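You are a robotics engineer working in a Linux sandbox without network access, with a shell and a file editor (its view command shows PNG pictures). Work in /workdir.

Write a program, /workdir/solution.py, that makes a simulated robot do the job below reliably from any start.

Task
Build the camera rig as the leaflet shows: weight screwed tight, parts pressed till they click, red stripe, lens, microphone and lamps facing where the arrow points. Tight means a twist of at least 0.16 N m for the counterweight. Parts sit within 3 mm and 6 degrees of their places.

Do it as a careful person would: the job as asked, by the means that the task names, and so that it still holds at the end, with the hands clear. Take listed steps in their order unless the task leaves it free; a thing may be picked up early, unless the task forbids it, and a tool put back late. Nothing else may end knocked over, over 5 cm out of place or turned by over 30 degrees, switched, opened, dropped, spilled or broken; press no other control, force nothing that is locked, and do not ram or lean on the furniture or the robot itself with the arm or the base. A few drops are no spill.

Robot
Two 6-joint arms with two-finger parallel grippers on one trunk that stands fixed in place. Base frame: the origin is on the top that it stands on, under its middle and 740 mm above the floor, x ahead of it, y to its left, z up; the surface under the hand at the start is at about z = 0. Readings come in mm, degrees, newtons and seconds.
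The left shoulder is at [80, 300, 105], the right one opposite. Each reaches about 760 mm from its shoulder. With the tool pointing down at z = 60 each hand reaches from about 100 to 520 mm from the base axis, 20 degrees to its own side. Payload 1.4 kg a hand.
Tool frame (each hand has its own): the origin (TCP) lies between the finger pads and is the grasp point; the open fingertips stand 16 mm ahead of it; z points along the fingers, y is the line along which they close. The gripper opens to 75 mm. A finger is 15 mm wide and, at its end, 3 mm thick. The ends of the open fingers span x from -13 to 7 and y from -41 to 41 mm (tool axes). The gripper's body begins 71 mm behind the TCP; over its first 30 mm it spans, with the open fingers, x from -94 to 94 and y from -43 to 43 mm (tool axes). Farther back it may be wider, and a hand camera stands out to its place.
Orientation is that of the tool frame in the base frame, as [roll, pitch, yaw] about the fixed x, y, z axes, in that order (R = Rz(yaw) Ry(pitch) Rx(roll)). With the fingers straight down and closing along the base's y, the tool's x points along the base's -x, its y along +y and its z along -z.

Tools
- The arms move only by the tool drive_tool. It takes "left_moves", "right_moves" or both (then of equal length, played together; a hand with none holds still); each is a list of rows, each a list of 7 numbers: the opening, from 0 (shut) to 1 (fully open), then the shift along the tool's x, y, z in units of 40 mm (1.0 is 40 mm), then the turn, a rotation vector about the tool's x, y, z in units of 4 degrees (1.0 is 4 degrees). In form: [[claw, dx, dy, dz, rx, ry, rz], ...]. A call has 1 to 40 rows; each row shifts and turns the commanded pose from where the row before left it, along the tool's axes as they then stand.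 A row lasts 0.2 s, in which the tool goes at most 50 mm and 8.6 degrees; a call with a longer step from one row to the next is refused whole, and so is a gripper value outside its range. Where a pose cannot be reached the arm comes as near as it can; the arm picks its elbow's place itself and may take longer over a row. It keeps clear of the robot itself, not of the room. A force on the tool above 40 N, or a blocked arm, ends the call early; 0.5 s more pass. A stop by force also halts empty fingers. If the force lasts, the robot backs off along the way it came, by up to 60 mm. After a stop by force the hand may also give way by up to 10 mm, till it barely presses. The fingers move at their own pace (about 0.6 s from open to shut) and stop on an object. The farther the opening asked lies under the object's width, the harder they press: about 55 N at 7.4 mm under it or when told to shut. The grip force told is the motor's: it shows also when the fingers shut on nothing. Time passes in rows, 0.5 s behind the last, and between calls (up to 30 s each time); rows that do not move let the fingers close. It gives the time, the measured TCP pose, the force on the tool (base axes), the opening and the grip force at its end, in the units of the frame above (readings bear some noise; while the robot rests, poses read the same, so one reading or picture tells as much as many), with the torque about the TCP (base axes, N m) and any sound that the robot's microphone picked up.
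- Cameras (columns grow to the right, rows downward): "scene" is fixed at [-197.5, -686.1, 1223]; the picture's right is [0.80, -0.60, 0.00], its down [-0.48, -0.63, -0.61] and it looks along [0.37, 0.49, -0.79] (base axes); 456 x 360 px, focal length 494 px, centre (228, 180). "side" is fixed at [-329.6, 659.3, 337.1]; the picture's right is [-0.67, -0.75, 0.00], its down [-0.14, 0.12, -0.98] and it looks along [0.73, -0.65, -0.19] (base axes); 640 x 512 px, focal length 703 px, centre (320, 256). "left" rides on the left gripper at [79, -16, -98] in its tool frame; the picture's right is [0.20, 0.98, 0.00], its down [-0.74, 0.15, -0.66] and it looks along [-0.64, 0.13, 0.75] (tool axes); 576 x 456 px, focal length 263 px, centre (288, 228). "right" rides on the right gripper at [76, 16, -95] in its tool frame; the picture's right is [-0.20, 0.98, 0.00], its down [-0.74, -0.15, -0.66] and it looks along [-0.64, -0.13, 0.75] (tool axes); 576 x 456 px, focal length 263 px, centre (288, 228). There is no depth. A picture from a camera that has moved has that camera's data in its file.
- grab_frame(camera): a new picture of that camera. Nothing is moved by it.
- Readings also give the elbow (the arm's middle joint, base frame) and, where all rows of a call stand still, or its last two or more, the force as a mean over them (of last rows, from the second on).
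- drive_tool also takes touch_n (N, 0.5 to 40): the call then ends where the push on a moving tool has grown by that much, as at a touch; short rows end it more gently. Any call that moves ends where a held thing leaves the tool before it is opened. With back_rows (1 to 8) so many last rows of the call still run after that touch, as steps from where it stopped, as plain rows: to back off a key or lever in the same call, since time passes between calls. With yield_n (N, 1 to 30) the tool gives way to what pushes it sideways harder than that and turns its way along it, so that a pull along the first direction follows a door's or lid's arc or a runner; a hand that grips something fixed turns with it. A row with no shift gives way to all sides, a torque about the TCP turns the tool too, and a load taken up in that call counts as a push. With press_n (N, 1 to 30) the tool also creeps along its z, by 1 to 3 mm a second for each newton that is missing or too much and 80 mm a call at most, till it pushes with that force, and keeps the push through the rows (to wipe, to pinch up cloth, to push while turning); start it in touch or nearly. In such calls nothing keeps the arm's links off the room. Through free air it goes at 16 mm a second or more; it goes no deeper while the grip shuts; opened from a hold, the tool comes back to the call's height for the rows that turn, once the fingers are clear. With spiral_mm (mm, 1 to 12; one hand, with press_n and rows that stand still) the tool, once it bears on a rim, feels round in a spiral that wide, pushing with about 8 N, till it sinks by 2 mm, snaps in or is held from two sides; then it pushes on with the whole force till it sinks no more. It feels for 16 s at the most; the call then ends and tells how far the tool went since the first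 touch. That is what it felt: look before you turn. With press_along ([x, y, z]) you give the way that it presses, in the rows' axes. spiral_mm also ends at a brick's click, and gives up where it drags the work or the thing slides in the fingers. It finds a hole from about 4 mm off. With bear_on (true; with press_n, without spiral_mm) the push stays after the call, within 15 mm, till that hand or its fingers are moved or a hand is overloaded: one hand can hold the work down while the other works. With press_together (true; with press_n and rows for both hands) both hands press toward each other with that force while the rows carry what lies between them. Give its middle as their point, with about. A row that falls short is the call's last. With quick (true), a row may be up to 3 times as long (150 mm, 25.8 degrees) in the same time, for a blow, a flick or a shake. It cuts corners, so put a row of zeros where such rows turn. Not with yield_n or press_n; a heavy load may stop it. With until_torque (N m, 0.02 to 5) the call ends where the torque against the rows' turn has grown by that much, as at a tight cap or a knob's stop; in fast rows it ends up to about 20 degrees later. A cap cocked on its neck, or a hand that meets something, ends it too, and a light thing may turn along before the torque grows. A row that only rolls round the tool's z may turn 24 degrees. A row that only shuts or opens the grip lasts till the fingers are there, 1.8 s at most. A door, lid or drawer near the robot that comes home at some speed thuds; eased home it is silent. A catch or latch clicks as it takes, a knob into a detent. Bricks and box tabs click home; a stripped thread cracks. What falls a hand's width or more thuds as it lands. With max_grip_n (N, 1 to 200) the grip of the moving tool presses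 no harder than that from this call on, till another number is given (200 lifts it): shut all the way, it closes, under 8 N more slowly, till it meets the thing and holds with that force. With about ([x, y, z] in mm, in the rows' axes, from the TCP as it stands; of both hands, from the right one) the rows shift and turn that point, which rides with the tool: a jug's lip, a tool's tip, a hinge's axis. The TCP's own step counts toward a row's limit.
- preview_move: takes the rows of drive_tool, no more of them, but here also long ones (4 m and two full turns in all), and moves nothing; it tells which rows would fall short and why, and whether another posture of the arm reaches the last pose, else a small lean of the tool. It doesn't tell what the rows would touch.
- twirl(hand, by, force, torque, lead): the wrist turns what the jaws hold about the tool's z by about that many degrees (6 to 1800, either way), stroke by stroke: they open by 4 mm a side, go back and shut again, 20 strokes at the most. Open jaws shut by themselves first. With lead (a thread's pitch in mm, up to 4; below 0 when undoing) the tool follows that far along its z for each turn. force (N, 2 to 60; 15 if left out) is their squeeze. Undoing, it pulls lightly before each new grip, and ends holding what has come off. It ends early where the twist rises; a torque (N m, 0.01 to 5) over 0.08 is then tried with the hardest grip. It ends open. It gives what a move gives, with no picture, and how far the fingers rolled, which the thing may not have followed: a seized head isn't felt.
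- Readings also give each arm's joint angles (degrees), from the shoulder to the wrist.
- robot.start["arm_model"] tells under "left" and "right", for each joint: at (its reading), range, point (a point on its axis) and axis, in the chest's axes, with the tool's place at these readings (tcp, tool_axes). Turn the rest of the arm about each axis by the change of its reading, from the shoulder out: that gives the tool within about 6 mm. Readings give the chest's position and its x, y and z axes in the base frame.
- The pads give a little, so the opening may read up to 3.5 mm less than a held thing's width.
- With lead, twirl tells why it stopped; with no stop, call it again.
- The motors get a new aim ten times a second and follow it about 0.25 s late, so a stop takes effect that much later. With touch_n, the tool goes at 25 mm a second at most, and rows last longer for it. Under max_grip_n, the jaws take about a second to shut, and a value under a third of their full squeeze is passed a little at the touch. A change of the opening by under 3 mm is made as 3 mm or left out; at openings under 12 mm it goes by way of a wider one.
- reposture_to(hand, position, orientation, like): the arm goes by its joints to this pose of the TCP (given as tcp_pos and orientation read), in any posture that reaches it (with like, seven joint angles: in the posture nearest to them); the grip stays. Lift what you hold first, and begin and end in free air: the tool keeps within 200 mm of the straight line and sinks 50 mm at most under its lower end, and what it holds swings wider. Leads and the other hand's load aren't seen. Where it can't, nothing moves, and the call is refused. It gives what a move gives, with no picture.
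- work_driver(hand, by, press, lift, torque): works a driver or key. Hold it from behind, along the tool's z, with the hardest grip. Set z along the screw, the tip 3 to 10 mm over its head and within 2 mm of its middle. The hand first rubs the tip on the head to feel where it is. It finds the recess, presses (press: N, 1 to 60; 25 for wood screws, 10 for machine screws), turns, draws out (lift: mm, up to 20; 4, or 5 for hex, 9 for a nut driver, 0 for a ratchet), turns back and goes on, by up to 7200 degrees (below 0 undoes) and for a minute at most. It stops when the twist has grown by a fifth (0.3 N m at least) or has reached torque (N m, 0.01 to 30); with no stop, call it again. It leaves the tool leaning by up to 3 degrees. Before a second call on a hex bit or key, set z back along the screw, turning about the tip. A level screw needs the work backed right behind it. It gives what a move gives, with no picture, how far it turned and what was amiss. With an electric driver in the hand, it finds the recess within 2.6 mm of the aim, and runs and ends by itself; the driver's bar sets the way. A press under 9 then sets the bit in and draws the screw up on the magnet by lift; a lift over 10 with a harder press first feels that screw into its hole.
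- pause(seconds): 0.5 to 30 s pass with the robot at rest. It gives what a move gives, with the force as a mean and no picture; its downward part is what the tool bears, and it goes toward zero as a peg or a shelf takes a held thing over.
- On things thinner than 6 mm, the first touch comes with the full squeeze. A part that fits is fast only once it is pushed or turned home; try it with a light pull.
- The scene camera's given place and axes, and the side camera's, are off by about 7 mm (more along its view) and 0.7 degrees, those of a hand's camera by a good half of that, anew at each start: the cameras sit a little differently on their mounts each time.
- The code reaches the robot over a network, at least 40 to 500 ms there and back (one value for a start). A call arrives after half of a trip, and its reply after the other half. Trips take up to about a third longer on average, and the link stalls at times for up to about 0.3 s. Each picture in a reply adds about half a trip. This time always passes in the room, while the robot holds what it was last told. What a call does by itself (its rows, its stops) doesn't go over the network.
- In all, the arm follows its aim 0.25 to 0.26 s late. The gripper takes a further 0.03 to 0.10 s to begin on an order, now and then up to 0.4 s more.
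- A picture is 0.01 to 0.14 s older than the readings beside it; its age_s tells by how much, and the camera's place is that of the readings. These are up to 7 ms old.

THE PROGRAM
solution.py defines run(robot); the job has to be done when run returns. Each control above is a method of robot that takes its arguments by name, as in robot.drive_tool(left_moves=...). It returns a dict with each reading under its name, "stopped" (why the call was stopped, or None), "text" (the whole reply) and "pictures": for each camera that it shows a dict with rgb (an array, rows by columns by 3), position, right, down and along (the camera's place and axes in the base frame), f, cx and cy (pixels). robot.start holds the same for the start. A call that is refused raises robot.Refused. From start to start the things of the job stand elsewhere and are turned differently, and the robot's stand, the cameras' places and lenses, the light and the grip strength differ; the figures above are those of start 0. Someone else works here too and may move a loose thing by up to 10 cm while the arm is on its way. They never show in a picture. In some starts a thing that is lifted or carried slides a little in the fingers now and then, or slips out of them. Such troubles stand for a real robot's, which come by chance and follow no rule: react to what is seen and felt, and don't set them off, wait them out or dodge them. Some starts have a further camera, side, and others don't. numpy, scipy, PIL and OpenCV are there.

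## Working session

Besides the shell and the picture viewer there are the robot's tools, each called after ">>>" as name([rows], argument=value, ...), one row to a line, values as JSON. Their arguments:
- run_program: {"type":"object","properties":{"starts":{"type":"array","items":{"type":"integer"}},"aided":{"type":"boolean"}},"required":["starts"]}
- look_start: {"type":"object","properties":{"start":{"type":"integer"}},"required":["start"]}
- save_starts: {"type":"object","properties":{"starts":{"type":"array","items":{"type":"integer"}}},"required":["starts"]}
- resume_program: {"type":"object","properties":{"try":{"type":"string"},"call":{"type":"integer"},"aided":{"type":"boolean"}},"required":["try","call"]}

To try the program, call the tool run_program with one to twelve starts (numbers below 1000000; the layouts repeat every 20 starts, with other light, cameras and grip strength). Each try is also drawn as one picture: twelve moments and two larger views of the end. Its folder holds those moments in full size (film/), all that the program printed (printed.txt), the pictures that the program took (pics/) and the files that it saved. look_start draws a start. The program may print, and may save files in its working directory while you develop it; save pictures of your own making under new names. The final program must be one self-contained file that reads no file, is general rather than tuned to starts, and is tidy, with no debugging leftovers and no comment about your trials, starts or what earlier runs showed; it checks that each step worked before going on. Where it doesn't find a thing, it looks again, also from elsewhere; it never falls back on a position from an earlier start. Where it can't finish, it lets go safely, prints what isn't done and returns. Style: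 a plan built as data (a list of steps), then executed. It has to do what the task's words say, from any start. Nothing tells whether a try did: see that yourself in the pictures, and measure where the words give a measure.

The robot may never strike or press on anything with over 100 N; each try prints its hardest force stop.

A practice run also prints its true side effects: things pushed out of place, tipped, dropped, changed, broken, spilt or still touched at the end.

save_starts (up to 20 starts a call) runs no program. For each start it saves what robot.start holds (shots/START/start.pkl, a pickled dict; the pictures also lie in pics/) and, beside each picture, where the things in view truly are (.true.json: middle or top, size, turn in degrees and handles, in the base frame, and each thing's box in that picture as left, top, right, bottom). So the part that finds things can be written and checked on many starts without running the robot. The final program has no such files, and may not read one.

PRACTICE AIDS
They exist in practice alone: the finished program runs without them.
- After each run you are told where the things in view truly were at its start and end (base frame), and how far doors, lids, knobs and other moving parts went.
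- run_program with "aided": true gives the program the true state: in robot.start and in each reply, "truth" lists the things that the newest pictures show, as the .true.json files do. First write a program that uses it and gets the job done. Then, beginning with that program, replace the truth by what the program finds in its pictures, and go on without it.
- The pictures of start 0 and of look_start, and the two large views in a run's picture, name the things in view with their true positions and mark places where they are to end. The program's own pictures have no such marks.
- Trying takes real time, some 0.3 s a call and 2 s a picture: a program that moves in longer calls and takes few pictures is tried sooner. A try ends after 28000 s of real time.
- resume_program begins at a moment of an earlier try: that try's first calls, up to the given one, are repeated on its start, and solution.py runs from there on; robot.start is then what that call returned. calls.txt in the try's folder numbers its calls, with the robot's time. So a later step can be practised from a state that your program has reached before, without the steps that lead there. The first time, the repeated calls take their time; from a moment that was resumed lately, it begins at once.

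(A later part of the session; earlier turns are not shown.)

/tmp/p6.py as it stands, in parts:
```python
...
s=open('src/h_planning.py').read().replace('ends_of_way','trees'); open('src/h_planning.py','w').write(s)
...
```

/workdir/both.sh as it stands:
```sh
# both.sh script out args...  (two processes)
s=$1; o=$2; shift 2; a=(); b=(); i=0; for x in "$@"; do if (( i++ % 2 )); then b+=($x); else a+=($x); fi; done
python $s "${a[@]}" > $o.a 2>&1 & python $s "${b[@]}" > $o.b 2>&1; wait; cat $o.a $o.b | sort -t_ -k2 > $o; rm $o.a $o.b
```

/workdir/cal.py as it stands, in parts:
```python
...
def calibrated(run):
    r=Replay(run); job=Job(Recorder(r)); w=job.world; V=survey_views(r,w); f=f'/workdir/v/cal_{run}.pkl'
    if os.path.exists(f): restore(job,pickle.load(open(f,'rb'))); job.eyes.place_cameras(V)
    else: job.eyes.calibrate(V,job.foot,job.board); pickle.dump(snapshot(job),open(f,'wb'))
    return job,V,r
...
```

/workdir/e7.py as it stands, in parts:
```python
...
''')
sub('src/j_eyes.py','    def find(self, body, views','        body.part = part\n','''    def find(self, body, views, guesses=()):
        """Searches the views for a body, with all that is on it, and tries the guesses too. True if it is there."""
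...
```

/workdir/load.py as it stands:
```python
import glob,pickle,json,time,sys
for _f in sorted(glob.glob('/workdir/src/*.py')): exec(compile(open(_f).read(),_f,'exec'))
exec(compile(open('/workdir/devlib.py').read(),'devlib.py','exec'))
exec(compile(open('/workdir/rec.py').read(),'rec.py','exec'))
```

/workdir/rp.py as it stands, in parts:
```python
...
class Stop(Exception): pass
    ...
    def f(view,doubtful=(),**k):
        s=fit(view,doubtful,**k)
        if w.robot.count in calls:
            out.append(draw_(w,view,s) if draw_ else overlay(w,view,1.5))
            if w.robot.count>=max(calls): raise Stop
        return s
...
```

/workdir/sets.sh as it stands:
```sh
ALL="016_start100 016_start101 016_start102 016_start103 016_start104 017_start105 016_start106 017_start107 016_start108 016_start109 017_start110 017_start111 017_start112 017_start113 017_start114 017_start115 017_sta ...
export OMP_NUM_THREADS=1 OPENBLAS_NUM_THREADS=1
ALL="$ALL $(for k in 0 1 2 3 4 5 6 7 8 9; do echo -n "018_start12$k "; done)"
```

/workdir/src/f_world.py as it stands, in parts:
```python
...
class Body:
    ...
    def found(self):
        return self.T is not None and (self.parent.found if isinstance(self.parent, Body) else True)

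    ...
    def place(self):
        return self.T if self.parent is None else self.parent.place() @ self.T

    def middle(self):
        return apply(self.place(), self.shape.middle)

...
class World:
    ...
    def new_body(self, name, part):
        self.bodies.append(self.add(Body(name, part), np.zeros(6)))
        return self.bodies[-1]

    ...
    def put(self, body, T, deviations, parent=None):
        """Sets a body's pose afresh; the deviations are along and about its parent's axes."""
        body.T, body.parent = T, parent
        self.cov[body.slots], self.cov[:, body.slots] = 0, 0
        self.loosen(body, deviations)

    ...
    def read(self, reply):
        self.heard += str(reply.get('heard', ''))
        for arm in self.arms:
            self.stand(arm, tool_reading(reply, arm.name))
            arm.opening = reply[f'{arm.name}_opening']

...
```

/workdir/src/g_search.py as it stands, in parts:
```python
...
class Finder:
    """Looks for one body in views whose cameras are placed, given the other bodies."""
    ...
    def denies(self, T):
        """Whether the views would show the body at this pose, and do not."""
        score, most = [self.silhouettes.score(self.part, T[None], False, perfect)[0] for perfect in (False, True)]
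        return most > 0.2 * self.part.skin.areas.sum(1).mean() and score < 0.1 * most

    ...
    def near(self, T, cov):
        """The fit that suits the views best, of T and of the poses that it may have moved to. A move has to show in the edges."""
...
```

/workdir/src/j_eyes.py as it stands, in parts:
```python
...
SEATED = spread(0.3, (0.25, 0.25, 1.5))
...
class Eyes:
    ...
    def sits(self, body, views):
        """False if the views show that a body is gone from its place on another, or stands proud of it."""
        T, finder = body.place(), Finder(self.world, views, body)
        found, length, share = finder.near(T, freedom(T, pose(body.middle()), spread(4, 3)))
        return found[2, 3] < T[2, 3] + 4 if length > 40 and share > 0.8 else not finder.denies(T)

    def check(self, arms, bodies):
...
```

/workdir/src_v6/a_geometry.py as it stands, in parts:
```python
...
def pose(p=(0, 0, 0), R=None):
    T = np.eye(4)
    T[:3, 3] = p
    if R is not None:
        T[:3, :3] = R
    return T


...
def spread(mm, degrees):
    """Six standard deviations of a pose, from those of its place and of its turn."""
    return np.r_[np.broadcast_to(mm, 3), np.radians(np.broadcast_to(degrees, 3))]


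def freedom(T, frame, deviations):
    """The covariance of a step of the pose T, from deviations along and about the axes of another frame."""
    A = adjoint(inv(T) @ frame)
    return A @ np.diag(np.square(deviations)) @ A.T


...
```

```bash
cd /workdir && cat src/g_search.py
```

```text
# ---------------------------------------------------------------- finding things


class Silhouettes:
    """Scores poses of a part by how well the colours in some views agree with it."""

    def __init__(self, views, cameras, known):
        """cameras are the views' poses. known lists (part, pose) of things that hide or explain pixels."""
        self.views, self.cameras, self.depths, self.unexplained = views, cameras, [], []
        for view, camera in zip(views, cameras):
            h, w = view.blind.shape
            scene = [(part.shape, inv(camera) @ T) for part, T in known]
            depth, stuff = cast(view.rays(np.mgrid[2.5:w:6, 2.5:h:6].T.reshape(-1, 2)), scene)
            depth += np.where(stuff == STUFF['print'], -15, 8)
            depth = cv2.resize(np.float32(depth).reshape(-(-h // 6), -1), (w, h), interpolation=cv2.INTER_NEAREST)
            depth[view.blind] = depth[[0, -1]] = depth[:, [0, -1]] = -np.inf
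            masks = np.zeros((FAMILY.max() + 1, h, w), np.uint8)
            for shape, T in (entry for entry, (part, _) in zip(scene, known) if part.exact):
                points = apply(T, shape.rims)
                ahead = points[:, 2] > 15
                pixels = np.clip(view.project(points), -4000, 4000).round().astype(np.int32)
                for k in np.unique(shape.owner[ahead]):
                    cv2.fillConvexPoly(masks[FAMILY[shape.stuff[k]]], cv2.convexHull(pixels[ahead & (shape.owner == k)]), 1)
            self.depths.append(depth)
            self.unexplained.append(np.array([cv2.dilate(mask, np.ones((3, 3), np.uint8)) == 0 for mask in masks]))

    def lookup(self, k, points, stuff, perfect=False):
        """The likeness of points, given in the frame of view k's camera, to their stuff."""
        view = self.views[k]
        h, w = view.blind.shape
        scale = np.float32(view.f) / np.maximum(points[..., 2], np.float32(0.01))
        x = np.clip(points[..., 0] * scale + np.float32(view.centre[0] + 0.5), 0, w - 1).astype(np.int32)
        y = np.clip(points[..., 1] * scale + np.float32(view.centre[1] + 0.5), 0, h - 1).astype(np.int32)
        pixel = y * w + x
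        value = np.int8(25) if perfect else view.likeness.take(stuff * h * w + pixel)
        telling = (value < 0) | self.unexplained[k].take(FAMILY[stuff] * h * w + pixel)
        return value * (telling & (points[..., 2] < self.depths[k].take(pixel)))

    def score(self, part, poses, halo=True, perfect=False):
        """The area that agrees, less what disagrees or spills into the halo; if perfect, all the area in view."""
        skin, total = part.skin, np.zeros(len(poses))
        for k, camera in enumerate(self.cameras):
            T = (inv(camera) @ poses).astype(np.float32)
            middle = T[:, :3, :3] @ part.shape.middle + T[:, :3, 3]
            radius, view = part.shape.radius, self.views[k]
            near = np.flatnonzero((np.abs(middle[:, :2]) - radius < (middle[:, 2:] + radius) * view.centre / view.f).all(1))
            T, middle = T[near], middle[near]
            facing = (-(middle[:, None] @ T[:, :3, :3])[:, 0] @ DIRECTIONS.T).argmax(1)
            turn, shift = T[:, :3, :3].transpose(0, 2, 1), T[:, None, :3, 3]
            areas = skin.areas[facing]
            gain = (self.lookup(k, skin.points.astype(np.float32) @ turn + shift, skin.stuff, perfect) * areas).sum(1)
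            if halo and not perfect:
                gain -= areas.sum(1) * np.maximum(self.lookup(k, skin.halos[facing] @ turn + shift, skin.main), 0).mean(1)
            closeness = (400 / np.maximum(np.linalg.norm(middle, axis=1), 80)) ** 1.5
            total[near] += closeness * gain / 25
        return total

    def around(self, part, T, cov):
        """The best pose near T, drawn with the covariance of a step from it."""
        chance = np.random.default_rng(0)
        values, vectors = np.linalg.eigh(cov)
        root = vectors * np.sqrt(np.maximum(values, 0))
        mean, width = np.zeros(6), 1.5 * np.eye(6)
        for _ in range(9):
            draws = mean + chance.normal(size=(400, 6)) @ width
            steps = draws @ root.T
            scores = self.score(part, T @ stepped(steps))
            scores -= 0.004 * np.abs(scores).max() * (draws ** 2).sum(1)
            best = draws[np.argsort(-scores)[:40]]
            mean, width = best.mean(0), np.linalg.cholesky(1.3 * np.cov(best.T) + 1e-4 * np.eye(6)).T
        return nudged(T, root @ mean)

    def spots(self, stuff, heights, size, unlikely):
        """Places above the table at which the views agree with a stuff, the best first."""
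        grid = np.mgrid[110:690:6, -720:720:6].astype(np.float32).transpose(1, 2, 0)
        votes = np.full(grid.shape[:2], -np.inf)
        for height in heights:
            points = np.concatenate([grid, np.full_like(grid[..., :1], height)], -1)
            layer = sum(np.maximum(self.lookup(k, apply(inv(camera), points), stuff), -9.0)
                        for k, camera in enumerate(self.cameras))
            votes = np.maximum(votes, layer)
        far = np.hypot(grid[..., 0] - 60, 1.3 * np.maximum(np.abs(grid[..., 1]) - 300, 0)) > 640
        votes[far | unlikely(points)] = -10
        votes = ndimage.gaussian_filter(np.maximum(votes, -10), 1.3)
        while votes.max() > 3:
            spot = grid[np.unravel_index(votes.argmax(), votes.shape)]
            votes[np.linalg.norm(grid - spot, axis=2) < size] = 0
            yield spot


def stepped(steps):
    """The poses that these steps lead to."""
    T = np.tile(np.eye(4), (len(steps), 1, 1))
    T[:, :3, :3], T[:, :3, 3] = Rotation.from_rotvec(steps[:, 3:]).as_matrix(), steps[:, :3]
    return T


SIDES_DOWN = [np.eye(3), rot(EX, 90), rot(EX, -90), rot(EY, 90), rot(EY, -90), rot(EX, 180)]
UPRIGHT = np.diag(spread((8, 8, 0.01), (0.01, 0.01, 5)) ** 2)


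class Finder:
    """Looks for one body in views whose cameras are placed, given the other bodies."""

    def __init__(self, world, views, body):
        self.views, self.body, self.part = views, body, body.part
        self.loose, self.chance, self.perch = len(self.part.grasps) > 0, world.chance(), 0
        self.others = [other for other in world.known() if other is not body]
        self.floors = [other for other in self.others if other.name in ('board', 'foot') and self.part.exact]
        self.floors *= body.name not in ('board', 'foot')
        known = [(b.part, b.place()) for b in self.others if b.name != 'board' or not self.part.exact]
        self.silhouettes = Silhouettes(views, [view.T for view in views], known)

    def rested(self, poses, perch=0.0):
        """The poses, raised or lowered until the part lies on the table, the board or the foot, or at most this far above."""
        points = carried(poses, self.part.balls)[..., :3]
        floor = np.full(points.shape[:2], BOARD_TOP if self.body.name == 'foot' else 0.0)
        for other in self.floors:
            _, _, high, rounding = other.part.boxes[0]
            over = (np.abs(apply(inv(other.place()), points)[..., :2]) < high[:2]).all(2)
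            floor[over] = np.maximum(floor[over], other.place()[2, 3] + high[2] + rounding)
        poses, height = poses.copy(), (points[..., 2] - floor).min(1)
        poses[:, 2, 3] += np.clip(height, 0, perch) - height
        return poses

    def seeds(self, place, sides, copies, lean=0):
        """Poses of the part on these of its sides and at many headings, with its middle about a place."""
        sides = np.repeat(sides, 18 * copies, 0)
        steps = self.chance.normal(size=(len(sides), 6)) * spread(2 + 0.1 * self.part.shape.radius, 0)
        steps[:, :2] += place[:2]
        steps[:, 5] = np.arange(len(sides)) * np.radians(20 / copies)
        poses = stepped(steps)
        leans = stepped(self.chance.normal(size=steps.shape) * spread(0, (lean, lean, 0)))
        poses[:, :3, :3] = leans[:, :3, :3] @ poses[:, :3, :3] @ sides
        return self.rested(poses @ pose(-self.part.shape.middle))

    def evolve(self, poses, scales, parents, brood, tilting):
        """Betters the poses by random steps of these scales, from ever fewer parents. Returns them with their scores."""
        shape, chance, scores = self.part.shape, self.chance, self.rate(poses)
        for scale, keep in zip(scales, np.geomspace(*parents, len(scales)).round()):
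            chosen = self.distinct(poses, scores, keep)
            poses, scores = poses[chosen], scores[chosen]
            children = np.repeat(poses, brood // keep, 0)
            steps = scale * chance.normal(size=(len(children), 6)) * chance.uniform(0.3, 1.2, (len(children), 1))
            steps *= spread(5 + 0.12 * (shape.high - shape.low), (18, 18, min(18, 1000 / shape.radius)))
            steps[:, 3:5] *= chance.random((len(children), 1)) < 0.4 * tilting
            steps[:, 3:] *= chance.random((len(children), 1)) < 0.7
            children = children @ pose(shape.middle)
            children[:, :3, 3] += (children[:, :3, :3] @ steps[:, :3, None])[:, :, 0]
            children[:, :3, :3] = stepped(steps)[:, :3, :3] @ children[:, :3, :3]
            children = self.rested(children @ pose(-shape.middle), self.perch)
            poses, scores = np.r_[poses, children], np.r_[scores, self.rate(children)]
        return poses, scores

    def sites(self):
        """Places at which the colours speak for the part, the best first, each with its rough score."""
        shape, found, sides = self.part.shape, [], SIDES_DOWN[:6 if self.loose else 1]
        size = np.clip(0.5 * shape.radius, 22, 60)
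        heights = np.linspace(6, BOARD_TOP + 0.8 * shape.high[2], 4)
        for spot in itertools.islice(self.silhouettes.spots(self.part.skin.main, heights, size, self.unlikely), 32):
            poses, scores = self.evolve(self.seeds(spot, sides, 1), (1, 0.8, 0.6, 0.4), (5, 2), 40, self.loose)
            found.append((scores.max(), poses[scores.argmax()]))
        places = []
        for score, T in sorted(found, key=lambda site: -site[0]):
            middle = apply(T, shape.middle)
            if score > 0 and all(norm((middle - place)[:2]) > size for place in places):
                places.append(middle)
                yield score, T

    def upright(self, T, count):
        """The distinct upright poses about the place of T that explain the colours best."""
        seeds = self.seeds(apply(T, self.part.shape.middle), SIDES_DOWN[:1], 20)
        poses, scores = self.evolve(seeds, np.geomspace(1, 0.12, 9), (12, 2 * count), 120, False)
        return poses[self.distinct(poses, scores, count, 2)]

    def toppled(self, T, count):
        """The same for poses in which the part may lie or lean."""
        place = apply(T, self.part.shape.middle)
        seeds = np.r_[[T], self.seeds(place, SIDES_DOWN[1:], 5), self.seeds(place, SIDES_DOWN, 7, 22)]
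        poses, scores = self.evolve(seeds, np.geomspace(1, 0.12, 12), (30, 2 * count), 300, True)
        return poses[self.distinct(poses, scores, count, 2)]

    def rate(self, poses):
        """The colour score: a little less for poses that lean or lie, much less inside a tub or the leaflet."""
        scores = self.silhouettes.score(self.part, poses)
        lean = np.arccos(np.minimum(np.abs(poses[:, 2, :3]).max(1), 1))
        doubt = 0.12 * np.minimum(lean, 0.3) + 0.02 * (poses[:, 2, 2] < 0.7) + 0.15 * (poses[:, 2, 2] < -0.5)
        return scores - np.abs(scores) * (doubt + 0.8 * self.unlikely(poses[:, :3] @ np.r_[self.part.shape.middle, 1]))

    def unlikely(self, points):
        """Whether points lie in a tub, the leaflet or the robot's shoulders."""
        inside = np.hypot(points[..., 0] - 80, np.abs(points[..., 1]) - 300) < 95
        margin = 0.3 * min(self.part.shape.high - self.part.shape.low) * self.loose
        for other in (other for other in self.others if not other.part.exact):
            xy = apply(inv(other.place()), points)[..., :2]
            inside |= ((xy > other.shape.low[:2] - margin) & (xy < other.shape.high[:2] + margin)).all(-1)
        return inside

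    def distinct(self, poses, scores, count, apartness=1):
        """Indices of the best poses, leaving out those close to a better one."""
        shape, chosen, free = self.part.shape, [], scores.copy()
        probes = np.c_[shape.middle + 0.5 * shape.radius * np.r_[np.eye(3), -np.eye(3)], np.ones(6)].T
        marks = (poses @ probes)[:, :3]
        while len(chosen) < count and np.isfinite(free.max()):
            chosen.append(free.argmax())
            near = np.flatnonzero(np.linalg.norm(marks.mean(2) - marks[chosen[-1]].mean(1), axis=1) < shape.radius)
            like = (poses[chosen[-1]] @ self.part.symmetries @ probes)[:, None, :3]
            apart = np.linalg.norm(marks[near] - like, axis=2).max(2).min(0)
            free[near[apart < apartness * min(0.25 * shape.radius, 20)]] = -np.inf
        return chosen

    def polish(self, T, cov):
        """Fits the pose to the edges in the views. Returns it with its outline's length and the share found."""
        shape, start = self.part.shape, T
        sizes = [view.sees(view.project(apply(inv(view.T) @ T, self.part.skin.points))).mean()
                 / norm(view.T[:3, 3] - apply(T, shape.middle)) for view in self.views]
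        views = [self.views[k] for k in np.argsort(sizes)[::-1][:6] if sizes[k] > 0]
        scenes = [[(b.shape, inv(view.T) @ b.place()) for b in self.others] for view in views]
        prior, outlines = np.linalg.inv(cov), []
        for blur in (3, 1.8, 1.1, 0.8):
            outlines = [(view, Outline(view, [(shape, inv(view.T) @ T), *scene], 0, most=200))
                        for view, scene in zip(views, scenes)]
            outlines = [(view, outline) for view, outline in outlines if outline.weight.sum() > 1]
            for view, outline in outlines:
                outline.match(view, int(1.5 + 2.6 * blur))
            for _ in range(4):
                terms = [outline.evidence(view, inv(view.T) @ T, blur, shape.radius) for view, outline in outlines]
                T = nudged(T, np.linalg.solve(prior + sum(H for H, _ in terms),
                                              prior @ difference(T, start) + sum(g for _, g in terms)))
        shown = np.array([outline.support(view, inv(view.T) @ T) for view, outline in outlines] + [(1e-3, 0)])
        return T, shown[:, 0].sum(), np.average(shown[:, 1], weights=shown[:, 0])

    def agreement(self, T):
        """From -1 to 1: how well the colours agree with a pose."""
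        score, most = [self.silhouettes.score(self.part, T[None], True, perfect)[0] for perfect in (False, True)]
        return score / (most + 0.1 * self.part.skin.areas.sum(1).mean())

    def denies(self, T):
        """Whether the views would show the body at this pose, and do not."""
        score, most = [self.silhouettes.score(self.part, T[None], False, perfect)[0] for perfect in (False, True)]
        return most > 0.2 * self.part.skin.areas.sum(1).mean() and score < 0.1 * most

    def pinched(self, T):
        """Whether the held body would lie between the fingertips at this pose."""
        pads = np.concatenate([np.linspace((x0, 0, z), (x1, 0, z), 5) for z, x0, x1, _ in FINGER[:3]])
        return self.part.shape.clearance(apply(inv(T) @ self.body.parent.place(), pads)).min() < 3

    def near(self, T, cov):
        """The fit that suits the views best, of T and of the poses that it may have moved to. A move has to show in the edges."""
        def worth(found, length, share):
            stray = self.part.stray(T, found)
            if (stray > 8 and (share < 0.7 or length < 15)) or (self.body.held and not self.pinched(found)):
                return -1
            return (length * share + 5) / (length + 15) + 0.15 * self.agreement(found) - 0.005 * min(stray, 30)

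        stay = self.polish(T, 0.005 * cov)
        if stay[1] > 25 and stay[2] > 0.9:
            return stay
        guesses = [T] + [self.silhouettes.around(self.part, T, scale ** 2 * cov) for scale in (0.4, 1)]
        moved = max((self.polish(guess, 0.1 * cov) for guess in guesses), key=lambda fit: worth(*fit))
        return moved if worth(*moved) > worth(*stay) + 0.05 else stay

    def fit_on_floor(self, T, cov):
        """Polishes a pose, but does not let it sink into what it lies on."""
        fit = self.polish(T, cov)
        if fit[2] > 0.45 and self.part.stray(T, fit[0]) > 6:
            fit = self.polish(fit[0], cov)
        T = self.rested(fit[0][None])[0]
        if T[2, 3] > fit[0][2, 3] + 2:
            return self.polish(T, freedom(T, pose(apply(T, self.part.shape.middle)), spread((4, 4, 0.01), (0.3, 0.3, 4))))
        return fit

    def merit(self, T, length, share):
        least_share, least_agreement = (0.5, 0.15) if self.part.exact else (0.2, 0.3)
        fitting = length > 12 and share > least_share and self.agreement(T) > least_agreement
        return self.rate(T[None])[0] * share ** 2 if fitting else 0

    def best(self, candidates):
        """The merit and the fit of the best of the candidates, and of that one turned round or moved a little."""
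        cov = np.diag(spread(8, 8) ** 2) if self.loose else UPRIGHT
        fits = [self.fit_on_floor(T, cov) for T in candidates]
        T = max(fits, key=lambda fit: self.merit(*fit) + fit[2])[0]
        if self.part.exact:
            axes = [EZ] * (len(self.part.symmetries) == 1) + [EX, EY] * int(T[2, 2] < 0.7)
            others = [turned(pose(), rot(axis, 180), self.part.shape.middle) for axis in axes]
        else:
            others = [pose(step * axis) for axis in (EX, EY) for step in (-16, 16)]
        fits += [self.fit_on_floor(T @ other, cov) for other in others]
        return max(((self.merit(*fit), fit) for fit in fits), key=lambda option: option[0])

    def comb(self, merit, fit):
        """The merit and the fit of the best pose at the sites, unless the given one is better."""
        sites = list(itertools.islice(self.sites(), 8))
        for rough, T in sites + sites[:3] * 2 * self.loose:
            if merit < 1.3 * rough and not (merit > 0 and not self.part.exact) and not (merit > 0.6 * rough and fit[2] > 0.88):
                candidates = [*self.upright(T, 2), *(self.toppled(T, 4) if self.loose else ())]
                merit, fit = max((merit, fit), self.best(candidates), key=lambda option: option[0])
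        return merit, fit

    def search(self, guesses):
        """The best pose of the guesses, on the table or on top of something, and whether it stands flat; or None."""
        merit, fit = self.comb(*(self.best(guesses) if len(guesses) else (0, None)))
        if self.loose and (merit <= 0 or fit[2] < 0.8):
            self.perch = 25
            merit, fit = self.comb(merit, fit)
        if merit <= 0:
            return None
        T = fit[0]
        if self.loose and angle_between(T[:3, 2], EZ) < 12:
            level = turned(T, turn_between(T[:3, 2], EZ), apply(T, self.part.shape.middle))
            flat = self.polish(self.rested(level[None])[0], UPRIGHT)
            if flat[2] > fit[2] - 0.1 and self.merit(*flat) > 0.6 * merit:
                return flat[0], True
        return T, not self.loose
```

```bash
cd /workdir && cat t75.py && ls runs | tail -20 && cat src/k_legs.py
```

```text
# sits() for all fitted bodies in the views of a recover round: RUN FROM TO(ck) CKBEFORE
import cal
from rp import *
np.set_printoptions(suppress=True,linewidth=200)
run,a,b=sys.argv[1],int(sys.argv[2]),int(sys.argv[3]); job,L=resumed(run,int(sys.argv[4])); w=job.world; V=[]; r=w.robot.r
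for n in range(a+1,b+1):
    name,k,rep=L[n]
    if name=='grab_frame': r.i=n-L.first; V.append(job.eyes.view(w.arms[k['camera']=='right']))
    else: w.read(rep)
job.eyes.place_cameras(V)
for nm,x in job.fitted.items():
    T=x.place(); F=Finder(w,V,x); f=F.near(T,freedom(T,pose(x.middle()),spread(4,3))); s=F.polish(T,0.005*freedom(T,pose(x.middle()),spread(4,3)))
    print(nm,dd(difference(T,f[0])).round(1),np.round(f[1:],2),'stay',np.round(s[1:],2),'agree %.2f'%F.agreement(T),'denies',F.denies(T),job.eyes.sits(x,V))
if len(sys.argv)>5: cal.show(job,V,job.fitted[sys.argv[5]])
019_start132
019_start133
019_start134
019_start135
019_start136
019_start137
019_start138
019_start139
020_start140
020_start141
020_start142
020_start143
020_start144
020_start145
020_start146
020_start147
020_start148
020_start149
020_start150
020_start151


# ---------------------------------------------------------------- choosing grasps

REGRASP_COST = 5.0
SKEWS = (0, 9, -9)


class Target:
    """Poses that a body may be put at, how deep it goes in there, with which grasps, and what it costs to go on."""

    def __init__(self, places, depth=0.0, wanted=True, onward=0.0):
        self.places, self.depth, self.wanted = np.array(places), depth, wanted
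        self.onward = np.broadcast_to(onward, len(self.places))


class Leg:
    """One hand's share in moving a body: to a place, or into the other hand.

    The body is first renamed to its like pose. In that frame the tool takes it at 'take' and has it at 'hold'."""

    def __init__(self, cost=np.inf, arm=None, part=None, grasp=None, like=None, hold=None, skew=0, place=None):
        self.cost, self.arm, self.like, self.hold, self.place = cost, arm, like, hold, place
        self.depth, self.last, self.next = 0.0, False, None
        if part:
            self.grip, self.rises, self.take = part.grips[grasp], part.rises[grasp], hold @ pose(R=rot(EX, skew))

    def suits(self, body):
        """Whether the body lies in the leg's hand as planned."""
        return body.parent is self.arm and max(gap(inv(body.T), self.hold)) < 5


def cheapest(*legs):
    return min(legs, key=lambda leg: leg.cost)


class Mover:
    """Plans how a body gets to its seat, if need be by way of other places or of the other hand."""

    def __init__(self, world, body, depth=0.0):
        """depth is how deep the body now sits in something."""
        self.world, self.body, self.part = world, body, body.part
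        self.rooms = [Room(world, arm, [body], alone=True) for arm in world.arms]
        if body.held:
            self.part = self.part.with_grasp(inv(body.T), body.parent.grip)
            self.takes = np.full((2, 1, len(self.part.grasps)), np.inf)
            self.likes, self.skews = np.zeros((2,) + self.takes.shape, int)
            self.takes[world.arms.index(body.parent), 0, -1] = 0
        else:
            options = [self.costs(Target([body.place()], depth), skew) for skew in SKEWS[:1 if depth else None]]
            costs, likes = np.swapaxes(options, 0, 1)
            self.skews, self.takes = costs.argmin(0), costs.min(0) + self.part.costs
            self.likes = np.take_along_axis(likes, self.skews[None], 0)[0].astype(int)

    def costs(self, target, skew=0, wanted=(True, True)):
        """Costs and like poses, each by arm, place and grasp."""
        found = [room.grasp_costs(self.part, target.places, target.depth, want & target.wanted, skew)
                 for room, want in zip(self.rooms, wanted)]
        return np.array([costs for costs, _ in found]), np.array([likes for _, likes in found])

    def ends(self, target):
        """What it costs to get to the target with each arm and grasp."""
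        return (self.costs(target)[0] + target.onward[:, None]).min(1, keepdims=True) + self.part.costs

    def taking(self, cost, a, g, like=0, place=None):
        first, second = self.part.symmetries[[self.likes[a, 0, g], like]]
        return Leg(cost, self.world.arms[a], self.part, g, first @ inv(second), second @ self.part.grasps[g],
                   SKEWS[self.skews[a, 0, g]], place)

    def leg(self, target):
        """The best leg to one of the target's places."""
        if not len(target.places):
            return Leg()
        puts, likes = self.costs(target, wanted=np.isfinite(self.takes[:, 0]))
        way = np.linalg.norm(target.places[:, :3, 3] - self.body.place()[:3, 3], axis=1)
        total = self.takes + puts + (target.onward + way / 400)[:, None]
        a, p, g = np.unravel_index(total.argmin(), total.shape)
        leg = self.taking(total[a, p, g], a, g, likes[a, p, g], target.places[p])
        leg.depth = target.depth
        return leg

    def by_way_of(self, stops, target):
        """The best leg to one of the stops, from which a second one gets to the target."""
        ends, best = self.ends(target), Leg()
        for batch in np.array_split(stops.places, 1 + len(stops.places) // 200):
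            onward = (self.costs(Target(batch, stops.depth), wanted=np.isfinite(ends[:, 0]))[0] + ends).min((0, 2))
            onward += np.linalg.norm(batch[:, :3, 3] - target.places[0, :3, 3], axis=1) / 400 + 1
            good = np.isfinite(onward)
            best = cheapest(best, self.leg(Target(batch[good], stops.depth, onward=onward[good])))
            if best.cost < 1.5 * REGRASP_COST:
                break
        return best

    def hand_to_hand(self, target):
        """The best leg into the other hand, from which the body gets to the target with at most one more handover."""
        part, ends = self.part, self.ends(target)[:, 0]
        for _ in range(2):
            further, options = np.full(ends.shape, np.inf), []
            for a in (0, 1):
                for g in np.argsort(ends[1 - a])[:min(30, np.isfinite(ends[1 - a]).sum())]:
                    for hold in part.symmetries @ part.grasps[g]:
                        room = part.room_beside(hold, part.grips[g])
                        costs = np.where(room > 2, ends[1 - a, g] + 3 + 12 / np.abs(room), np.inf)
                        further[a] = np.minimum(further[a], costs + part.costs)
                        costs += self.takes[a, 0]
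                        options += [(costs[h], a, h, g, hold) for h in np.flatnonzero(np.isfinite(costs))]
            for cost, a, h, g, hold in sorted(options, key=lambda option: option[0])[:25]:
                leg = self.taking(cost, a, h)
                leg.next = Leg(0, self.world.arms[1 - a], part, g, np.eye(4), hold)
                leg.place = self.meeting(leg)
                if leg.place is not None:
                    return leg
            ends = further
        return Leg()

    def meeting(self, leg):
        """A pose of the body in the air at which it can pass from the leg's hand to the next; or None."""
        chance, count = self.world.chance(), 30000
        places = np.tile(np.eye(4), (count, 1, 1))
        places[:, :3, :3] = Rotation.from_quat(chance.normal(size=(count, 4))).as_matrix()
        places[:, :3, 3] = chance.uniform((130, -150, 100), (450, 150, 420), (count, 3))
        costs, balls = places[:, 2, 3] / 300, []
        for side in (leg, leg.next):
            for back in (0, BACK_OFF):
                margin = side.arm.margin(side.arm.solve(places @ side.hold @ pose(-back * EZ)))
                places, costs = places[margin > 5], (costs + 5 / np.maximum(margin, 5))[margin > 5]
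        if not len(places):
            return None
        for side in (leg, leg.next):
            room, arm = self.rooms[self.world.arms.index(side.arm)], side.arm
            q = arm.solve(np.array([places @ side.hold @ pose(-back * EZ) for back in (0, BACK_OFF)]))
            costs += np.abs(q[0] - HOME)[:, 1:4].sum(1) / 300
            for stage in q:
                clear = room.arm_clearance(stage, np.r_[arm.hand_balls(40), carried(inv(side.hold), self.part.balls)])
                costs += np.where(clear > 8, 20 / np.abs(clear), np.inf)
            balls.append(np.concatenate([arm.link_balls(q[0]), carried(arm.tool_at(q[0]), WRIST_BALLS)], 1))
        costs[apart(*balls) < 20] = np.inf
        return places[costs.argmin()] if np.isfinite(costs).any() else None

    def free_places(self, R, site):
        """Poses in random order at which the body, turned by R, lies flat and clear of the rest and of the site."""
        board = next(body for body in self.world.bodies if body.name == 'board')
        chance, count = self.world.chance(), 3000
        places = stepped(np.c_[chance.uniform((140, -480), (520, 480), (count, 2)), np.zeros((count, 3)),
                               chance.uniform(-np.pi, np.pi, count)])
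        lying = pose(R=R)
        lying[2, 3] = -apply(lying, self.part.balls[:, :3])[:, 2].min()
        places = places @ lying
        points = apply(inv(board.place()), carried(places, self.part.balls)[..., :3])
        beyond = (np.abs(points[..., :2]) - board.shape.high[:2]).max(2)
        on_board = beyond.max(1) < -6
        places[on_board, 2, 3] += BOARD_TOP
        places = places[on_board | (beyond.min(1) > 8)]
        room = Room(self.world, self.world.arms[0], [self.body, board], alone=True)
        room.add(*site, 15)
        return places[room.gaps(carried(places, self.part.balls))[:, 1:].min(1) > 15][:1000]

    def towards(self, seat, site, slots=None):
        """The next leg towards a seat. A body that only stands in slots may also pass from hand to hand."""
        best = self.leg(seat)
        best.last = True
        if best.cost < REGRASP_COST + 1:
            return best
        stops = slots or Target(self.free_places(np.eye(3), site))
        best = cheapest(best, self.by_way_of(stops, seat))
        if slots and best.cost > 2 * REGRASP_COST:
            best = cheapest(best, self.hand_to_hand(seat))
        elif np.isinf(best.cost) and angle_between(self.body.place()[:3, 2], EZ) > 5:
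            nearness = np.linalg.norm(stops.places[:, :3, 3] - seat.places[0, :3, 3], axis=1) / 100
            near = np.argsort(nearness)[:300]
            upright = Target(stops.places[near], onward=nearness[near])
            best = cheapest(self.leg(upright), self.by_way_of(self.aside(site), upright))
        return self.away(site, slots) if np.isinf(best.cost) and self.body.held else best

    def away(self, site, slots=None):
        """A leg that gets the held body out of the hand: in its stablest way if it can, if need be a little askew."""
        axis = self.part.grasps[-1][:3, 1]
        turns = [side @ rot(axis, sign * lean) for sides in (SIDES_DOWN[1:3] if slots else SIDES_DOWN[:1], SIDES_DOWN)
                 for lean in range(0, 48, 8) for side in sides for sign in (1, -1)[:1 + bool(lean)]]
        targets = itertools.chain([slots] if slots else [], (Target(self.free_places(R, site)) for R in turns))
        return next((leg for leg in map(self.leg, targets) if np.isfinite(leg.cost)), Leg())

    def aside(self, site):
        """Free places for the body, on the side that is now lowest."""
        return Target(self.free_places(max(SIDES_DOWN, key=lambda R: R[2] @ self.body.place()[2, :3]), site))


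def fingertip_pose(world, body):
    """The arm and the pose of its shut hand that best bear on a body's crown, and the point on the tool that does."""
    turns = np.array([rot(EZ, heading) @ rot(EY, 180 - lean) @ rot(EZ, roll) for lean in range(5, 55, 5)
                      for heading in range(0, 360, 15) for roll in range(0, 360, 90)])
    corners = np.array([(x, y, FINGER[0, 0]) for x in FINGER[0, 1:3] for y in (-FINGER[0, 3], FINGER[0, 3])])
    weights = np.exp(-turns[:, 2] @ corners.T)
    tips = weights @ corners / weights.sum(1, keepdims=True)
    tools = np.tile(np.eye(4), (len(turns), 1, 1))
    tools[:, :3, :3], tools[:, :3, 3] = turns, apply(body.place(), body.part.crown) - (turns @ tips[..., None])[..., 0]
    options = []
    for arm in world.arms:
        low, near, high = q = arm.solve(np.array([pose(z * EZ) @ tools for z in (-12, 15, LIFT)]))
        margin, balls = arm.margin(q).min(0), arm.hand_balls(0)
        index = np.flatnonzero(margin > 3)
        if len(index):
            room = np.minimum(Room(world, arm, alone=True).arm_clearance(near[index], balls) - 6,
                              Room(world, arm, [body], alone=True).arm_clearance(low[index], balls))
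            way = np.linalg.norm(tools[index, :3, 3] - arm.place()[:3, 3], axis=1)
            costs = 4 * turns[index, 2, 2] + 6 / margin[index] + 6 / np.maximum(room, 0.1) + way / 600
            options += [(cost, arm, k) for cost, k, clear in zip(costs, index, room) if clear > 2]
    if not options:
        raise Setback(f'there is no room to press on the {body.name}')
    _, arm, k = min(options, key=lambda option: option[0])
    return arm, tools[k], tips[k]
```

```bash
cd /workdir && cat tr.sh; cat rec.py; ls runs/020_start142 | head -30; grep -n -i "setback\|recover\|step " runs/020_start142/trace.txt | head -30
```

```text
# compact trace: tr.sh RUN FROM TO
awk -v a=$2 -v b=$3 '{ if (match($0,/#[0-9]+/)) n=substr($0,RSTART+1,RLENGTH-1)+0; if (n>=a && n<=b) print }' runs/$1/trace.txt | sed -e 's/ drive / /; s/{foot [^}]*}//; s/, /,/g; s/  */ /g; s/stops so far: [0-9]*,the hardest at [0-9]* N//; s/the [a-z]* tool went since the first touch/went/; s/ (left hand)//; s/ (right hand)//' | cut -c1-${4:-230}

class Recorder:
    def __init__(s,robot,start=None,count=0):
        s.r=robot; s.start=start or robot.start; s.Refused=robot.Refused; s.log=[('start',{},s.start)]; s.count=count; s.truth={}
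    def __getattr__(s,name):
        def f(**k):
            s.count+=1
            r=getattr(s.r,name)(**k); s.log.append((name,k,r))
            if TRACE: trace(s,name,k,r)
            return r
        return f
    def save(s): pickle.dump(s.log,open('log.pkl','wb'))
TRACE=True; LINES=[]; CHECKS=[]
def note(*a): LINES.append(' '.join(str(x) for x in a))
def say(*a): note(*a); print(*a)
USUAL=('clock','left_','right_','left joints','right joints','chest ','truth')
def extra(r): return ' | '.join(l for l in r['text'].split('\n') if l.strip() and not l.startswith(USUAL))[:300]
WATCH=[]
def watch(r,h):
    out=''
    for n in filter(None,WATCH):
        c=[t for t in r.get('truth') or [] if NAMES.get(t['name'])==n]
        if c:
            t=min(c,key=lambda t:norm(np.subtract(t['centre'],r[h+'_tcp_pos']))); out+=' {%s %d %d %d y%d t%d}'%(n[:4],*t['centre'],t['yaw'],t['tilt'])
    return out
def trace(s,name,k,r):
    if name=='grab_frame': return
    h=k.get('hand') or ('left' if 'left_moves' in k else 'right'); o={a:b for a,b in k.items() if 'moves' not in a and a not in('hand','press_along')}
    note('  #%d'%s.count,name[:5],h[0],len(k.get(h+'_moves',[])),o or '',r[h+'_tcp_pos'],'F',r.get(h+'_mean force',r[h+'_contact_force']),'o',r[h+'_opening'],*(['M',r[h+'_moment']] if o or WATCH[:1]==['weight'] else []),extra(r).replace('; the commanded pose is now the measured one','').replace('stopped in row','STOP'),watch(r,h))
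def snapshot(job):
    w=job.world; key={id(p):k for k,p in job.parts.items()}
    def grip(a):
        return next(((k,p.grips.index(a.grip)) for k,p in job.parts.items() if a.grip in p.grips),None)
    return dict(start=w.robot.start,count=w.robot.count,cov=w.cov.copy(),arms=[{k:(v.copy() if hasattr(v,'copy') else v) for k,v in a.__dict__.items() if k!='grip'} for a in w.arms],
        grips=[grip(a) for a in w.arms],done=[PLAN.index(s) for s in job.done],screwed=job.screwed,heard=w.heard,rounds=job.eyes.rounds,doubted={w.bodies.index(b):T for b,T in w.doubted.items()},
        bodies=[(b.name,key[id(b.part)],None if b.T is None else b.T.copy(),None if b.parent is None else w.members.index(b.parent)) for b in w.bodies],fitted={k:w.bodies.index(b) for k,b in job.fitted.items()})
def restore(job,d):
    w=job.world; w.bodies=[]; w.members=w.members[:2]; w.cov=w.cov[:72,:72]
    for a,x,g in zip(w.arms,d['arms'],d.get('grips',[None]*2)): a.__dict__.update(x); a.grip=g and job.parts[g[0]].grips[g[1]]
    for n,k,T,p in d['bodies']: w.new_body(n,job.parts[k]).T=T
    for b,(n,k,T,p) in zip(w.bodies,d['bodies']): b.parent=None if p is None else w.members[p]
    w.cov=d['cov']; job.fitted={k:w.bodies[i] for k,i in d['fitted'].items()}; job.foot,job.board,job.stand=w.bodies[:3]
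    job.screwed=d.get('screwed',0); w.heard=d.get('heard',''); job.done=[PLAN[i] for i in d.get('done',[0])]; job.eyes.rounds=d.get('rounds',1); w.doubted={w.bodies[i]:T for i,T in d.get('doubted',{}).items()}
def instrument(job,marks=True):
    w=job.world; fit=w.fit
    def traced(view,hinted=(),ignored=()):
        doubtful=[b for b in w.known() if b.held and b not in ignored]; before={b:b.T for b in doubtful}; shown=fit(view,hinted,ignored)
        if job.done: note('  #%d look'%w.robot.count,view.arm.name[0],' '.join('%s:%.0f/%.2f'%(b.name[:4],*v) for b,v in shown.items() if v[0]>8),*['| d%s %s'%(b.name[:4],dd(difference(before[b],b.T)).round(1).tolist()) for b in doubtful])
        return shown
    w.fit=traced
    check=job.eyes.check
    def traced_check(arms,bodies,*a,**k):
        before={b:b.T for b in bodies}; d=snapshot(job); d.pop('start'); CHECKS.append((d,[w.arms.index(a) for a in arms],[w.bodies.index(b) for b in bodies]))
        try: return check(arms,bodies,*a,**k)
        finally:
            tr=w.robot.log[-1][2].get('truth') or []
            for b in bodies:
                c=[t for t in tr if NAMES.get(t['name'])==b.name]; t=min(c,key=lambda t:norm(b.middle()-t['centre'])) if c else None
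                note('     CHECK',b.name,'moved',dd(difference(before[b],b.T)).round(1).tolist(),'est',np.r_[b.middle(),rpy(b.place())[3:]].round(1).tolist(),*(['true',t['centre'],'y',t['yaw'],'t',t['tilt']] if t else []))
    job.eyes.check=traced_check
    enter=job.enter
    def traced_enter(body,base,T,depth,arms):
        enter(body,base,T,depth,arms); note('     ENTERED',dd(difference(base.place()@T,body.place())).round(1).tolist(),'of',depth)
    job.enter=traced_enter
    def wrap(name,after=None):
        f=getattr(job,name)
        def g(*a):
            if a and isinstance(a[0],Step): WATCH[:]=[a[0].kind,'foot']; note('STEP',a[0].action,a[0].name,'#%d'%w.robot.count)
            elif len(a)==1 or name=='put_away' and a: note(' LEG',name,a[0].name,'#%d'%w.robot.count)
            elif a:
                leg=a[1]; WATCH[0:1]=[a[0].name]
                note(' LEG',name,a[0].name,leg.arm.name,'grip',list(dict.fromkeys(a[0].part.grips)).index(leg.grip),'tilt %.0f cost %.1f'%(angle_between(leg.hold[:3,2],-EZ),leg.cost),'last'*leg.last,'#%d'%w.robot.count)
            else: note('RECOVER #%d'%w.robot.count,[b.name for b in w.doubted])
            try: r=f(*a)
            except Exception as e:
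                if not a or isinstance(a[0],Step): note('SETBACK #%d'%w.robot.count,repr(e))
                raise
            if name in('find','recover'): note('WORLD',' '.join('%s%s'%(b.name[:4],np.r_[b.middle(),rpy(b.place())[3:]].round().astype(int).tolist() if b.found else '?') for b in w.bodies))
            if marks and (not a or isinstance(a[0],Step)):
                d=snapshot(job); d['done']+=[PLAN.index(s) for s in a]; pickle.dump(d,open('ck_%d.pkl'%w.robot.count,'wb')); note('CHECKPOINT #%d'%w.robot.count)
            return r
        setattr(job,name,g)
    for name in ('find','mount','tighten','press','slide','inspect','take','put_down','hand_over','line_up','recover','press_on_top','put_away'): wrap(name)
def dev_run(robot,body=Job.work,checkpoint=None):
    import traceback
    d=pickle.load(open(checkpoint,'rb')) if checkpoint else None; t0=time.time()
    robot=Recorder(robot,*((d['start'],d['count']) if d else ())); job=Job(robot)
    if d: restore(job,d); job.world.read(robot.pause(seconds=0.5))
    instrument(job)
    try: body(job)
    except Exception: say(traceback.format_exc()[-900:])
    say('calls',robot.count,'cpu %.0f wall %.0f'%(time.process_time(),time.time()-t0))
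    pickle.dump(CHECKS,open('checks.pkl','wb')); robot.save(); open('trace.txt','w').write('\n'.join(LINES)+'\n')
calls.txt
checks.pkl
ck_142.pkl
ck_175.pkl
ck_209.pkl
ck_263.pkl
ck_312.pkl
ck_339.pkl
ck_390.pkl
ck_40.pkl
ck_437.pkl
ck_481.pkl
ck_517.pkl
ck_552.pkl
ck_584.pkl
ck_616.pkl
ck_644.pkl
ck_65.pkl
film
film.png
log.pkl
pics
printed.txt
solution.py
trace.txt
1:STEP find parts #0
26:STEP mount counterweight #40
70:STEP tighten counterweight #65
153:STEP press column #142
205:STEP press cross rail #175
258:STEP press camera #209
337:STEP press microphone #263
415:STEP press first lamp #312
461:STEP press second lamp #339
477:SETBACK #351 Setback('the fingers shut to 3.4 mm on the lamp')
478:RECOVER #351 ['lamp']
520:STEP mount counterweight #390
533:SETBACK #398 Setback('the fingers shut to 0.0 mm on the weight')
534:RECOVER #398 ['weight']
576:STEP mount counterweight #437
577:SETBACK #437 Setback('no way was found to bring the counterweight')
578:RECOVER #437 ['weight']
625:STEP mount counterweight #481
626:SETBACK #481 Setback('the counterweight was not found')
627:RECOVER #481 ['weight']
666:STEP mount counterweight #517
667:SETBACK #517 Setback('the counterweight was not found')
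668:RECOVER #517 ['weight']
706:STEP mount counterweight #552
707:SETBACK #552 Setback('the counterweight was not found')
708:RECOVER #552 ['weight']
743:STEP mount counterweight #584
744:SETBACK #584 Setback('the counterweight was not found')
745:RECOVER #584 ['weight']
780:STEP mount counterweight #616
```

```bash
cd /workdir && cat cal.py rp.py | head -80; (python t75.py 020_start142 351 390 339 > o1.txt 2>&1 &) ; grep -n "RECOVER\|CHECKPOINT" runs/020_start143/trace.txt | head -12; sleep 100; cat o1.txt | tail
```

```text
from load import *
import os
_P=[]
_mp=make_parts
def cached_parts():
    import hashlib
    h=hashlib.md5(b''.join(open(f'/workdir/src/{n}.py','rb').read() for n in('b_shapes','c_parts'))).hexdigest()[:8]; f=f'/workdir/v/parts_{h}.pkl'
    if not _P:
        if not os.path.exists(f): pickle.dump(_mp(),open(f,'wb'))
        _P.append(pickle.load(open(f,'rb')))
    return _P[0]
import load; load.make_parts=cached_parts
def calibrated(run):
    r=Replay(run); job=Job(Recorder(r)); w=job.world; V=survey_views(r,w); f=f'/workdir/v/cal_{run}.pkl'
    if os.path.exists(f): restore(job,pickle.load(open(f,'rb'))); job.eyes.place_cameras(V)
    else: job.eyes.calibrate(V,job.foot,job.board); pickle.dump(snapshot(job),open(f,'wb'))
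    return job,V,r
def show(job,V,body):
    F=Finder(job.world,V,body)
    for rough,T in itertools.islice(F.sites(),5):
        m,f=F.best([*F.upright(T,2),*(F.toppled(T,4) if F.loose else ())]); print('  site',apply(T,body.shape.middle).round(),'rough %.0f'%rough,'->',np.r_[apply(f[0],body.shape.middle),rpy(f[0])[3:]].round(),'len %.0f share %.2f agree %.2f rate %.0f merit %.0f'%(f[1],f[2],F.agreement(f[0]),F.rate(f[0][None])[0],m))
def world_line(w): return ' '.join('%s%s'%(b.name[:4],np.r_[b.middle(),rpy(b.place())[3:]].round().astype(int).tolist() if b.found else '?') for b in w.bodies)
from load import *
class Log:
    """random access to a run's calls by number"""
    def __init__(s,run):
        s.dir=f'/workdir/runs/{run}'; s.log=pickle.load(open(s.dir+'/log.pkl','rb')); s.start=s.log[0][2]
        s.first=len(open(s.dir+'/calls.txt').read().strip().split('\n'))-(len(s.log)-1)
    def __getitem__(s,n): return s.log[n-s.first]
def resumed(run,ck,ckrun=None):
    L=Log(run); d=pickle.load(open(f'/workdir/runs/{ckrun or run}/ck_{ck}.pkl','rb'))
    r=Replay.__new__(Replay); r.log=L.log; r.start=L.start; r.i=d['count']+1-L.first
    rec=Recorder(r,d['start'],d['count']); job=Job(rec); restore(job,d); return job,L
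class Stop(Exception): pass
def views_at(job,calls,todo,draw_=None):
    out=[]; w=job.world; fit=w.fit
    def f(view,doubtful=(),**k):
        s=fit(view,doubtful,**k)
        if w.robot.count in calls:
            out.append(draw_(w,view,s) if draw_ else overlay(w,view,1.5))
            if w.robot.count>=max(calls): raise Stop
        return s
    w.fit=f
    try: todo()
    except Stop: pass
    return out
25:CHECKPOINT #40
68:CHECKPOINT #64
151:CHECKPOINT #141
203:CHECKPOINT #174
256:CHECKPOINT #208
338:CHECKPOINT #264
416:CHECKPOINT #313
493:CHECKPOINT #361
611:CHECKPOINT #440
678:CHECKPOINT #487
794:RECOVER #559 ['filter']
840:CHECKPOINT #603
foot [ 0.2  0.1 -0.2  0.   0.  -0. ] [432.45   1.  ] stay [432.45   1.  ] agree 0.85 denies False True
counterweight [-0.  -0.  -0.1 -0.  -0.  -0. ] [266.68   0.63] stay [266.68   0.63] agree -0.04 denies True False
column [-0.  0.  0.  0. -0.  0.] [158.45   0.48] stay [158.45   0.48] agree 0.47 denies False True
cross rail [-0.  -0.  -0.1 -0.  -0.  -0.1] [125.35   0.92] stay [125.35   0.92] agree 0.63 denies False True
camera [ 0.  -0.1 -0.1  0.   0.1  0.1] [366.02   0.93] stay [366.02   0.93] agree 0.70 denies False True
microphone [ 0.1 -0.1  0.2  0.  -0.  -0. ] [454.16   0.82] stay [454.16   0.82] agree 0.77 denies False True
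first lamp [-0.  0.  0.  0.  0.  0.] [217.06   0.91] stay [217.06   0.91] agree 0.72 denies False True
```

```bash
cd /workdir && cat > t80.py <<'EOF'
# share of the outline of an absent weight at its seat, in the survey views
import cal
from rp import *
for run in sys.argv[1:]:
    job,V,r=cal.calibrated(run); w=job.world
    b=job.new_body('weight')
    for z in (17,23):
        w.put(b,pose((0,62,z)),SEATED,job.foot); T=b.place(); F=Finder(w,V,b); f=F.near(T,freedom(T,pose(b.middle()),spread(4,3)))
        print(run,z,np.round(f[1:],2),'denies',F.denies(T),flush=True)
EOF
. ./sets.sh; set -- $ALL; bash both.sh t80.py o1.txt ${@:1:10}; cat o1.txt | cut -c1-150
```

```text
016_start100 17 [321.81   0.08] denies True
016_start100 23 [330.41   0.09] denies True
016_start101 17 [321.71   0.06] denies True
016_start101 23 [327.75   0.07] denies True
016_start102 17 [313.85   0.06] denies True
016_start102 23 [322.75   0.1 ] denies True
016_start103 17 [320.82   0.06] denies True
016_start103 23 [330.1    0.05] denies True
016_start104 17 [322.06   0.07] denies True
016_start104 23 [330.23   0.05] denies True
017_start105 17 [305.86   0.05] denies True
017_start105 23 [313.39   0.08] denies True
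016_start106 17 [303.99   0.09] denies True
016_start106 23 [309.31   0.09] denies True
017_start107 17 [294.38   0.06] denies True
017_start107 23 [303.39   0.07] denies True
016_start108 17 [275.11   0.09] denies True
016_start108 23 [272.16   0.08] denies True
016_start109 17 [313.96   0.08] denies True
016_start109 23 [324.05   0.08] denies True
```

```bash
cd /workdir && python - <<'EOF'
import re
p='src/j_eyes.py'; s=open(p).read()
a="""        return found[2, 3] < T[2, 3] + 4 if length > 40 and share > 0.8 else not finder.denies(T)
"""
b="""        if length > 40 and share > 0.8:
            return found[2, 3] < T[2, 3] + 4
        return (length > 40 and share > 0.45) or not finder.denies(T)
"""
assert a in s; open(p,'w').write(s.replace(a,b))
EOF
cat t52.py | head -60; cat t23.py | head -30; cat sets.sh; cat both.sh
```

```text
# planning-only runs from found worlds; SW=probability of a swing in the fingers
import cal, os, warnings; warnings.simplefilter("ignore")
from fake import *
cv2.setNumThreads(1)
SW=float(os.environ.get('SW',0)); SEED=int(os.environ.get('SEED',0))
def blind_job(run):
    d=pickle.load(open(f'v/found_{run}.pkl','rb')); f=FakeRobot(d['start']); job=Job(Recorder(f)); f.job=job; restore(job,d); w=job.world; job.done=PLAN[:1]
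    for a in w.arms: f.T[a.name]=a.reading; a.claw=0; f.o[a.name]=0.
    rng=np.random.default_rng(SEED); E=job.eyes
    def check(arms,bodies,*a):
        for b in bodies:
            if b.held and rng.random()<SW:
                b.T=shifted(turned(b.T,rot(EY,rng.normal(0,16)),np.zeros(3)),rng.normal(0,3,3)*(1,0,1)); note('   SWING',b.name)
        return []
    E.check=check; E.follow=lambda *a:True; E.view=lambda *a:None; E.look_again=lambda *a:w.doubted.clear(); job.inspect=lambda s:None
    instrument(job,False); return job,f
if __name__=='__main__':
  for run in sys.argv[1:]:
    LINES.clear(); job,f=blind_job(run); t=time.time()
    try: job.work()
    except Exception:
        import traceback; print(traceback.format_exc()[-600:])
    open(f'v/plan_{run}.txt','w').write('\n'.join(LINES))
    legs=''.join({'take':'t','put_down':'p','hand_over':'H','press_on_top':'P','put_away':'A'}.get(l.split()[1],'') if l.startswith(' LEG') else ' ' if l.startswith('STEP') else '~' if 'SWING' in l else '' for l in LINES)
    print(run,job.world.robot.count,'clock %.0f cpu %.0f'%(f.clock,time.time()-t),legs,flush=True)
from fake import *
for k in map(int,sys.argv[1:]):
    LINES.clear(); job,f=fake_job(k); t=time.time()
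    try: job.work()
    finally: open('v/trace%d.txt'%k,'w').write('\n'.join(LINES))
    print(k,job.world.robot.count,round(f.clock),round(time.time()-t))
ALL="016_start100 016_start101 016_start102 016_start103 016_start104 017_start105 016_start106 017_start107 016_start108 016_start109 017_start110 017_start111 017_start112 017_start113 017_start114 017_start115 017_start116 017_start117 017_start118 017_start119 007_start0 007_start3 008_start1 015_start1 015_start2"
export OMP_NUM_THREADS=1 OPENBLAS_NUM_THREADS=1
ALL="$ALL $(for k in 0 1 2 3 4 5 6 7 8 9; do echo -n "018_start12$k "; done)"
# both.sh script out args...  (two processes)
s=$1; o=$2; shift 2; a=(); b=(); i=0; for x in "$@"; do if (( i++ % 2 )); then b+=($x); else a+=($x); fi; done
python $s "${a[@]}" > $o.a 2>&1 & python $s "${b[@]}" > $o.b 2>&1; wait; cat $o.a $o.b | sort -t_ -k2 > $o; rm $o.a $o.b
```

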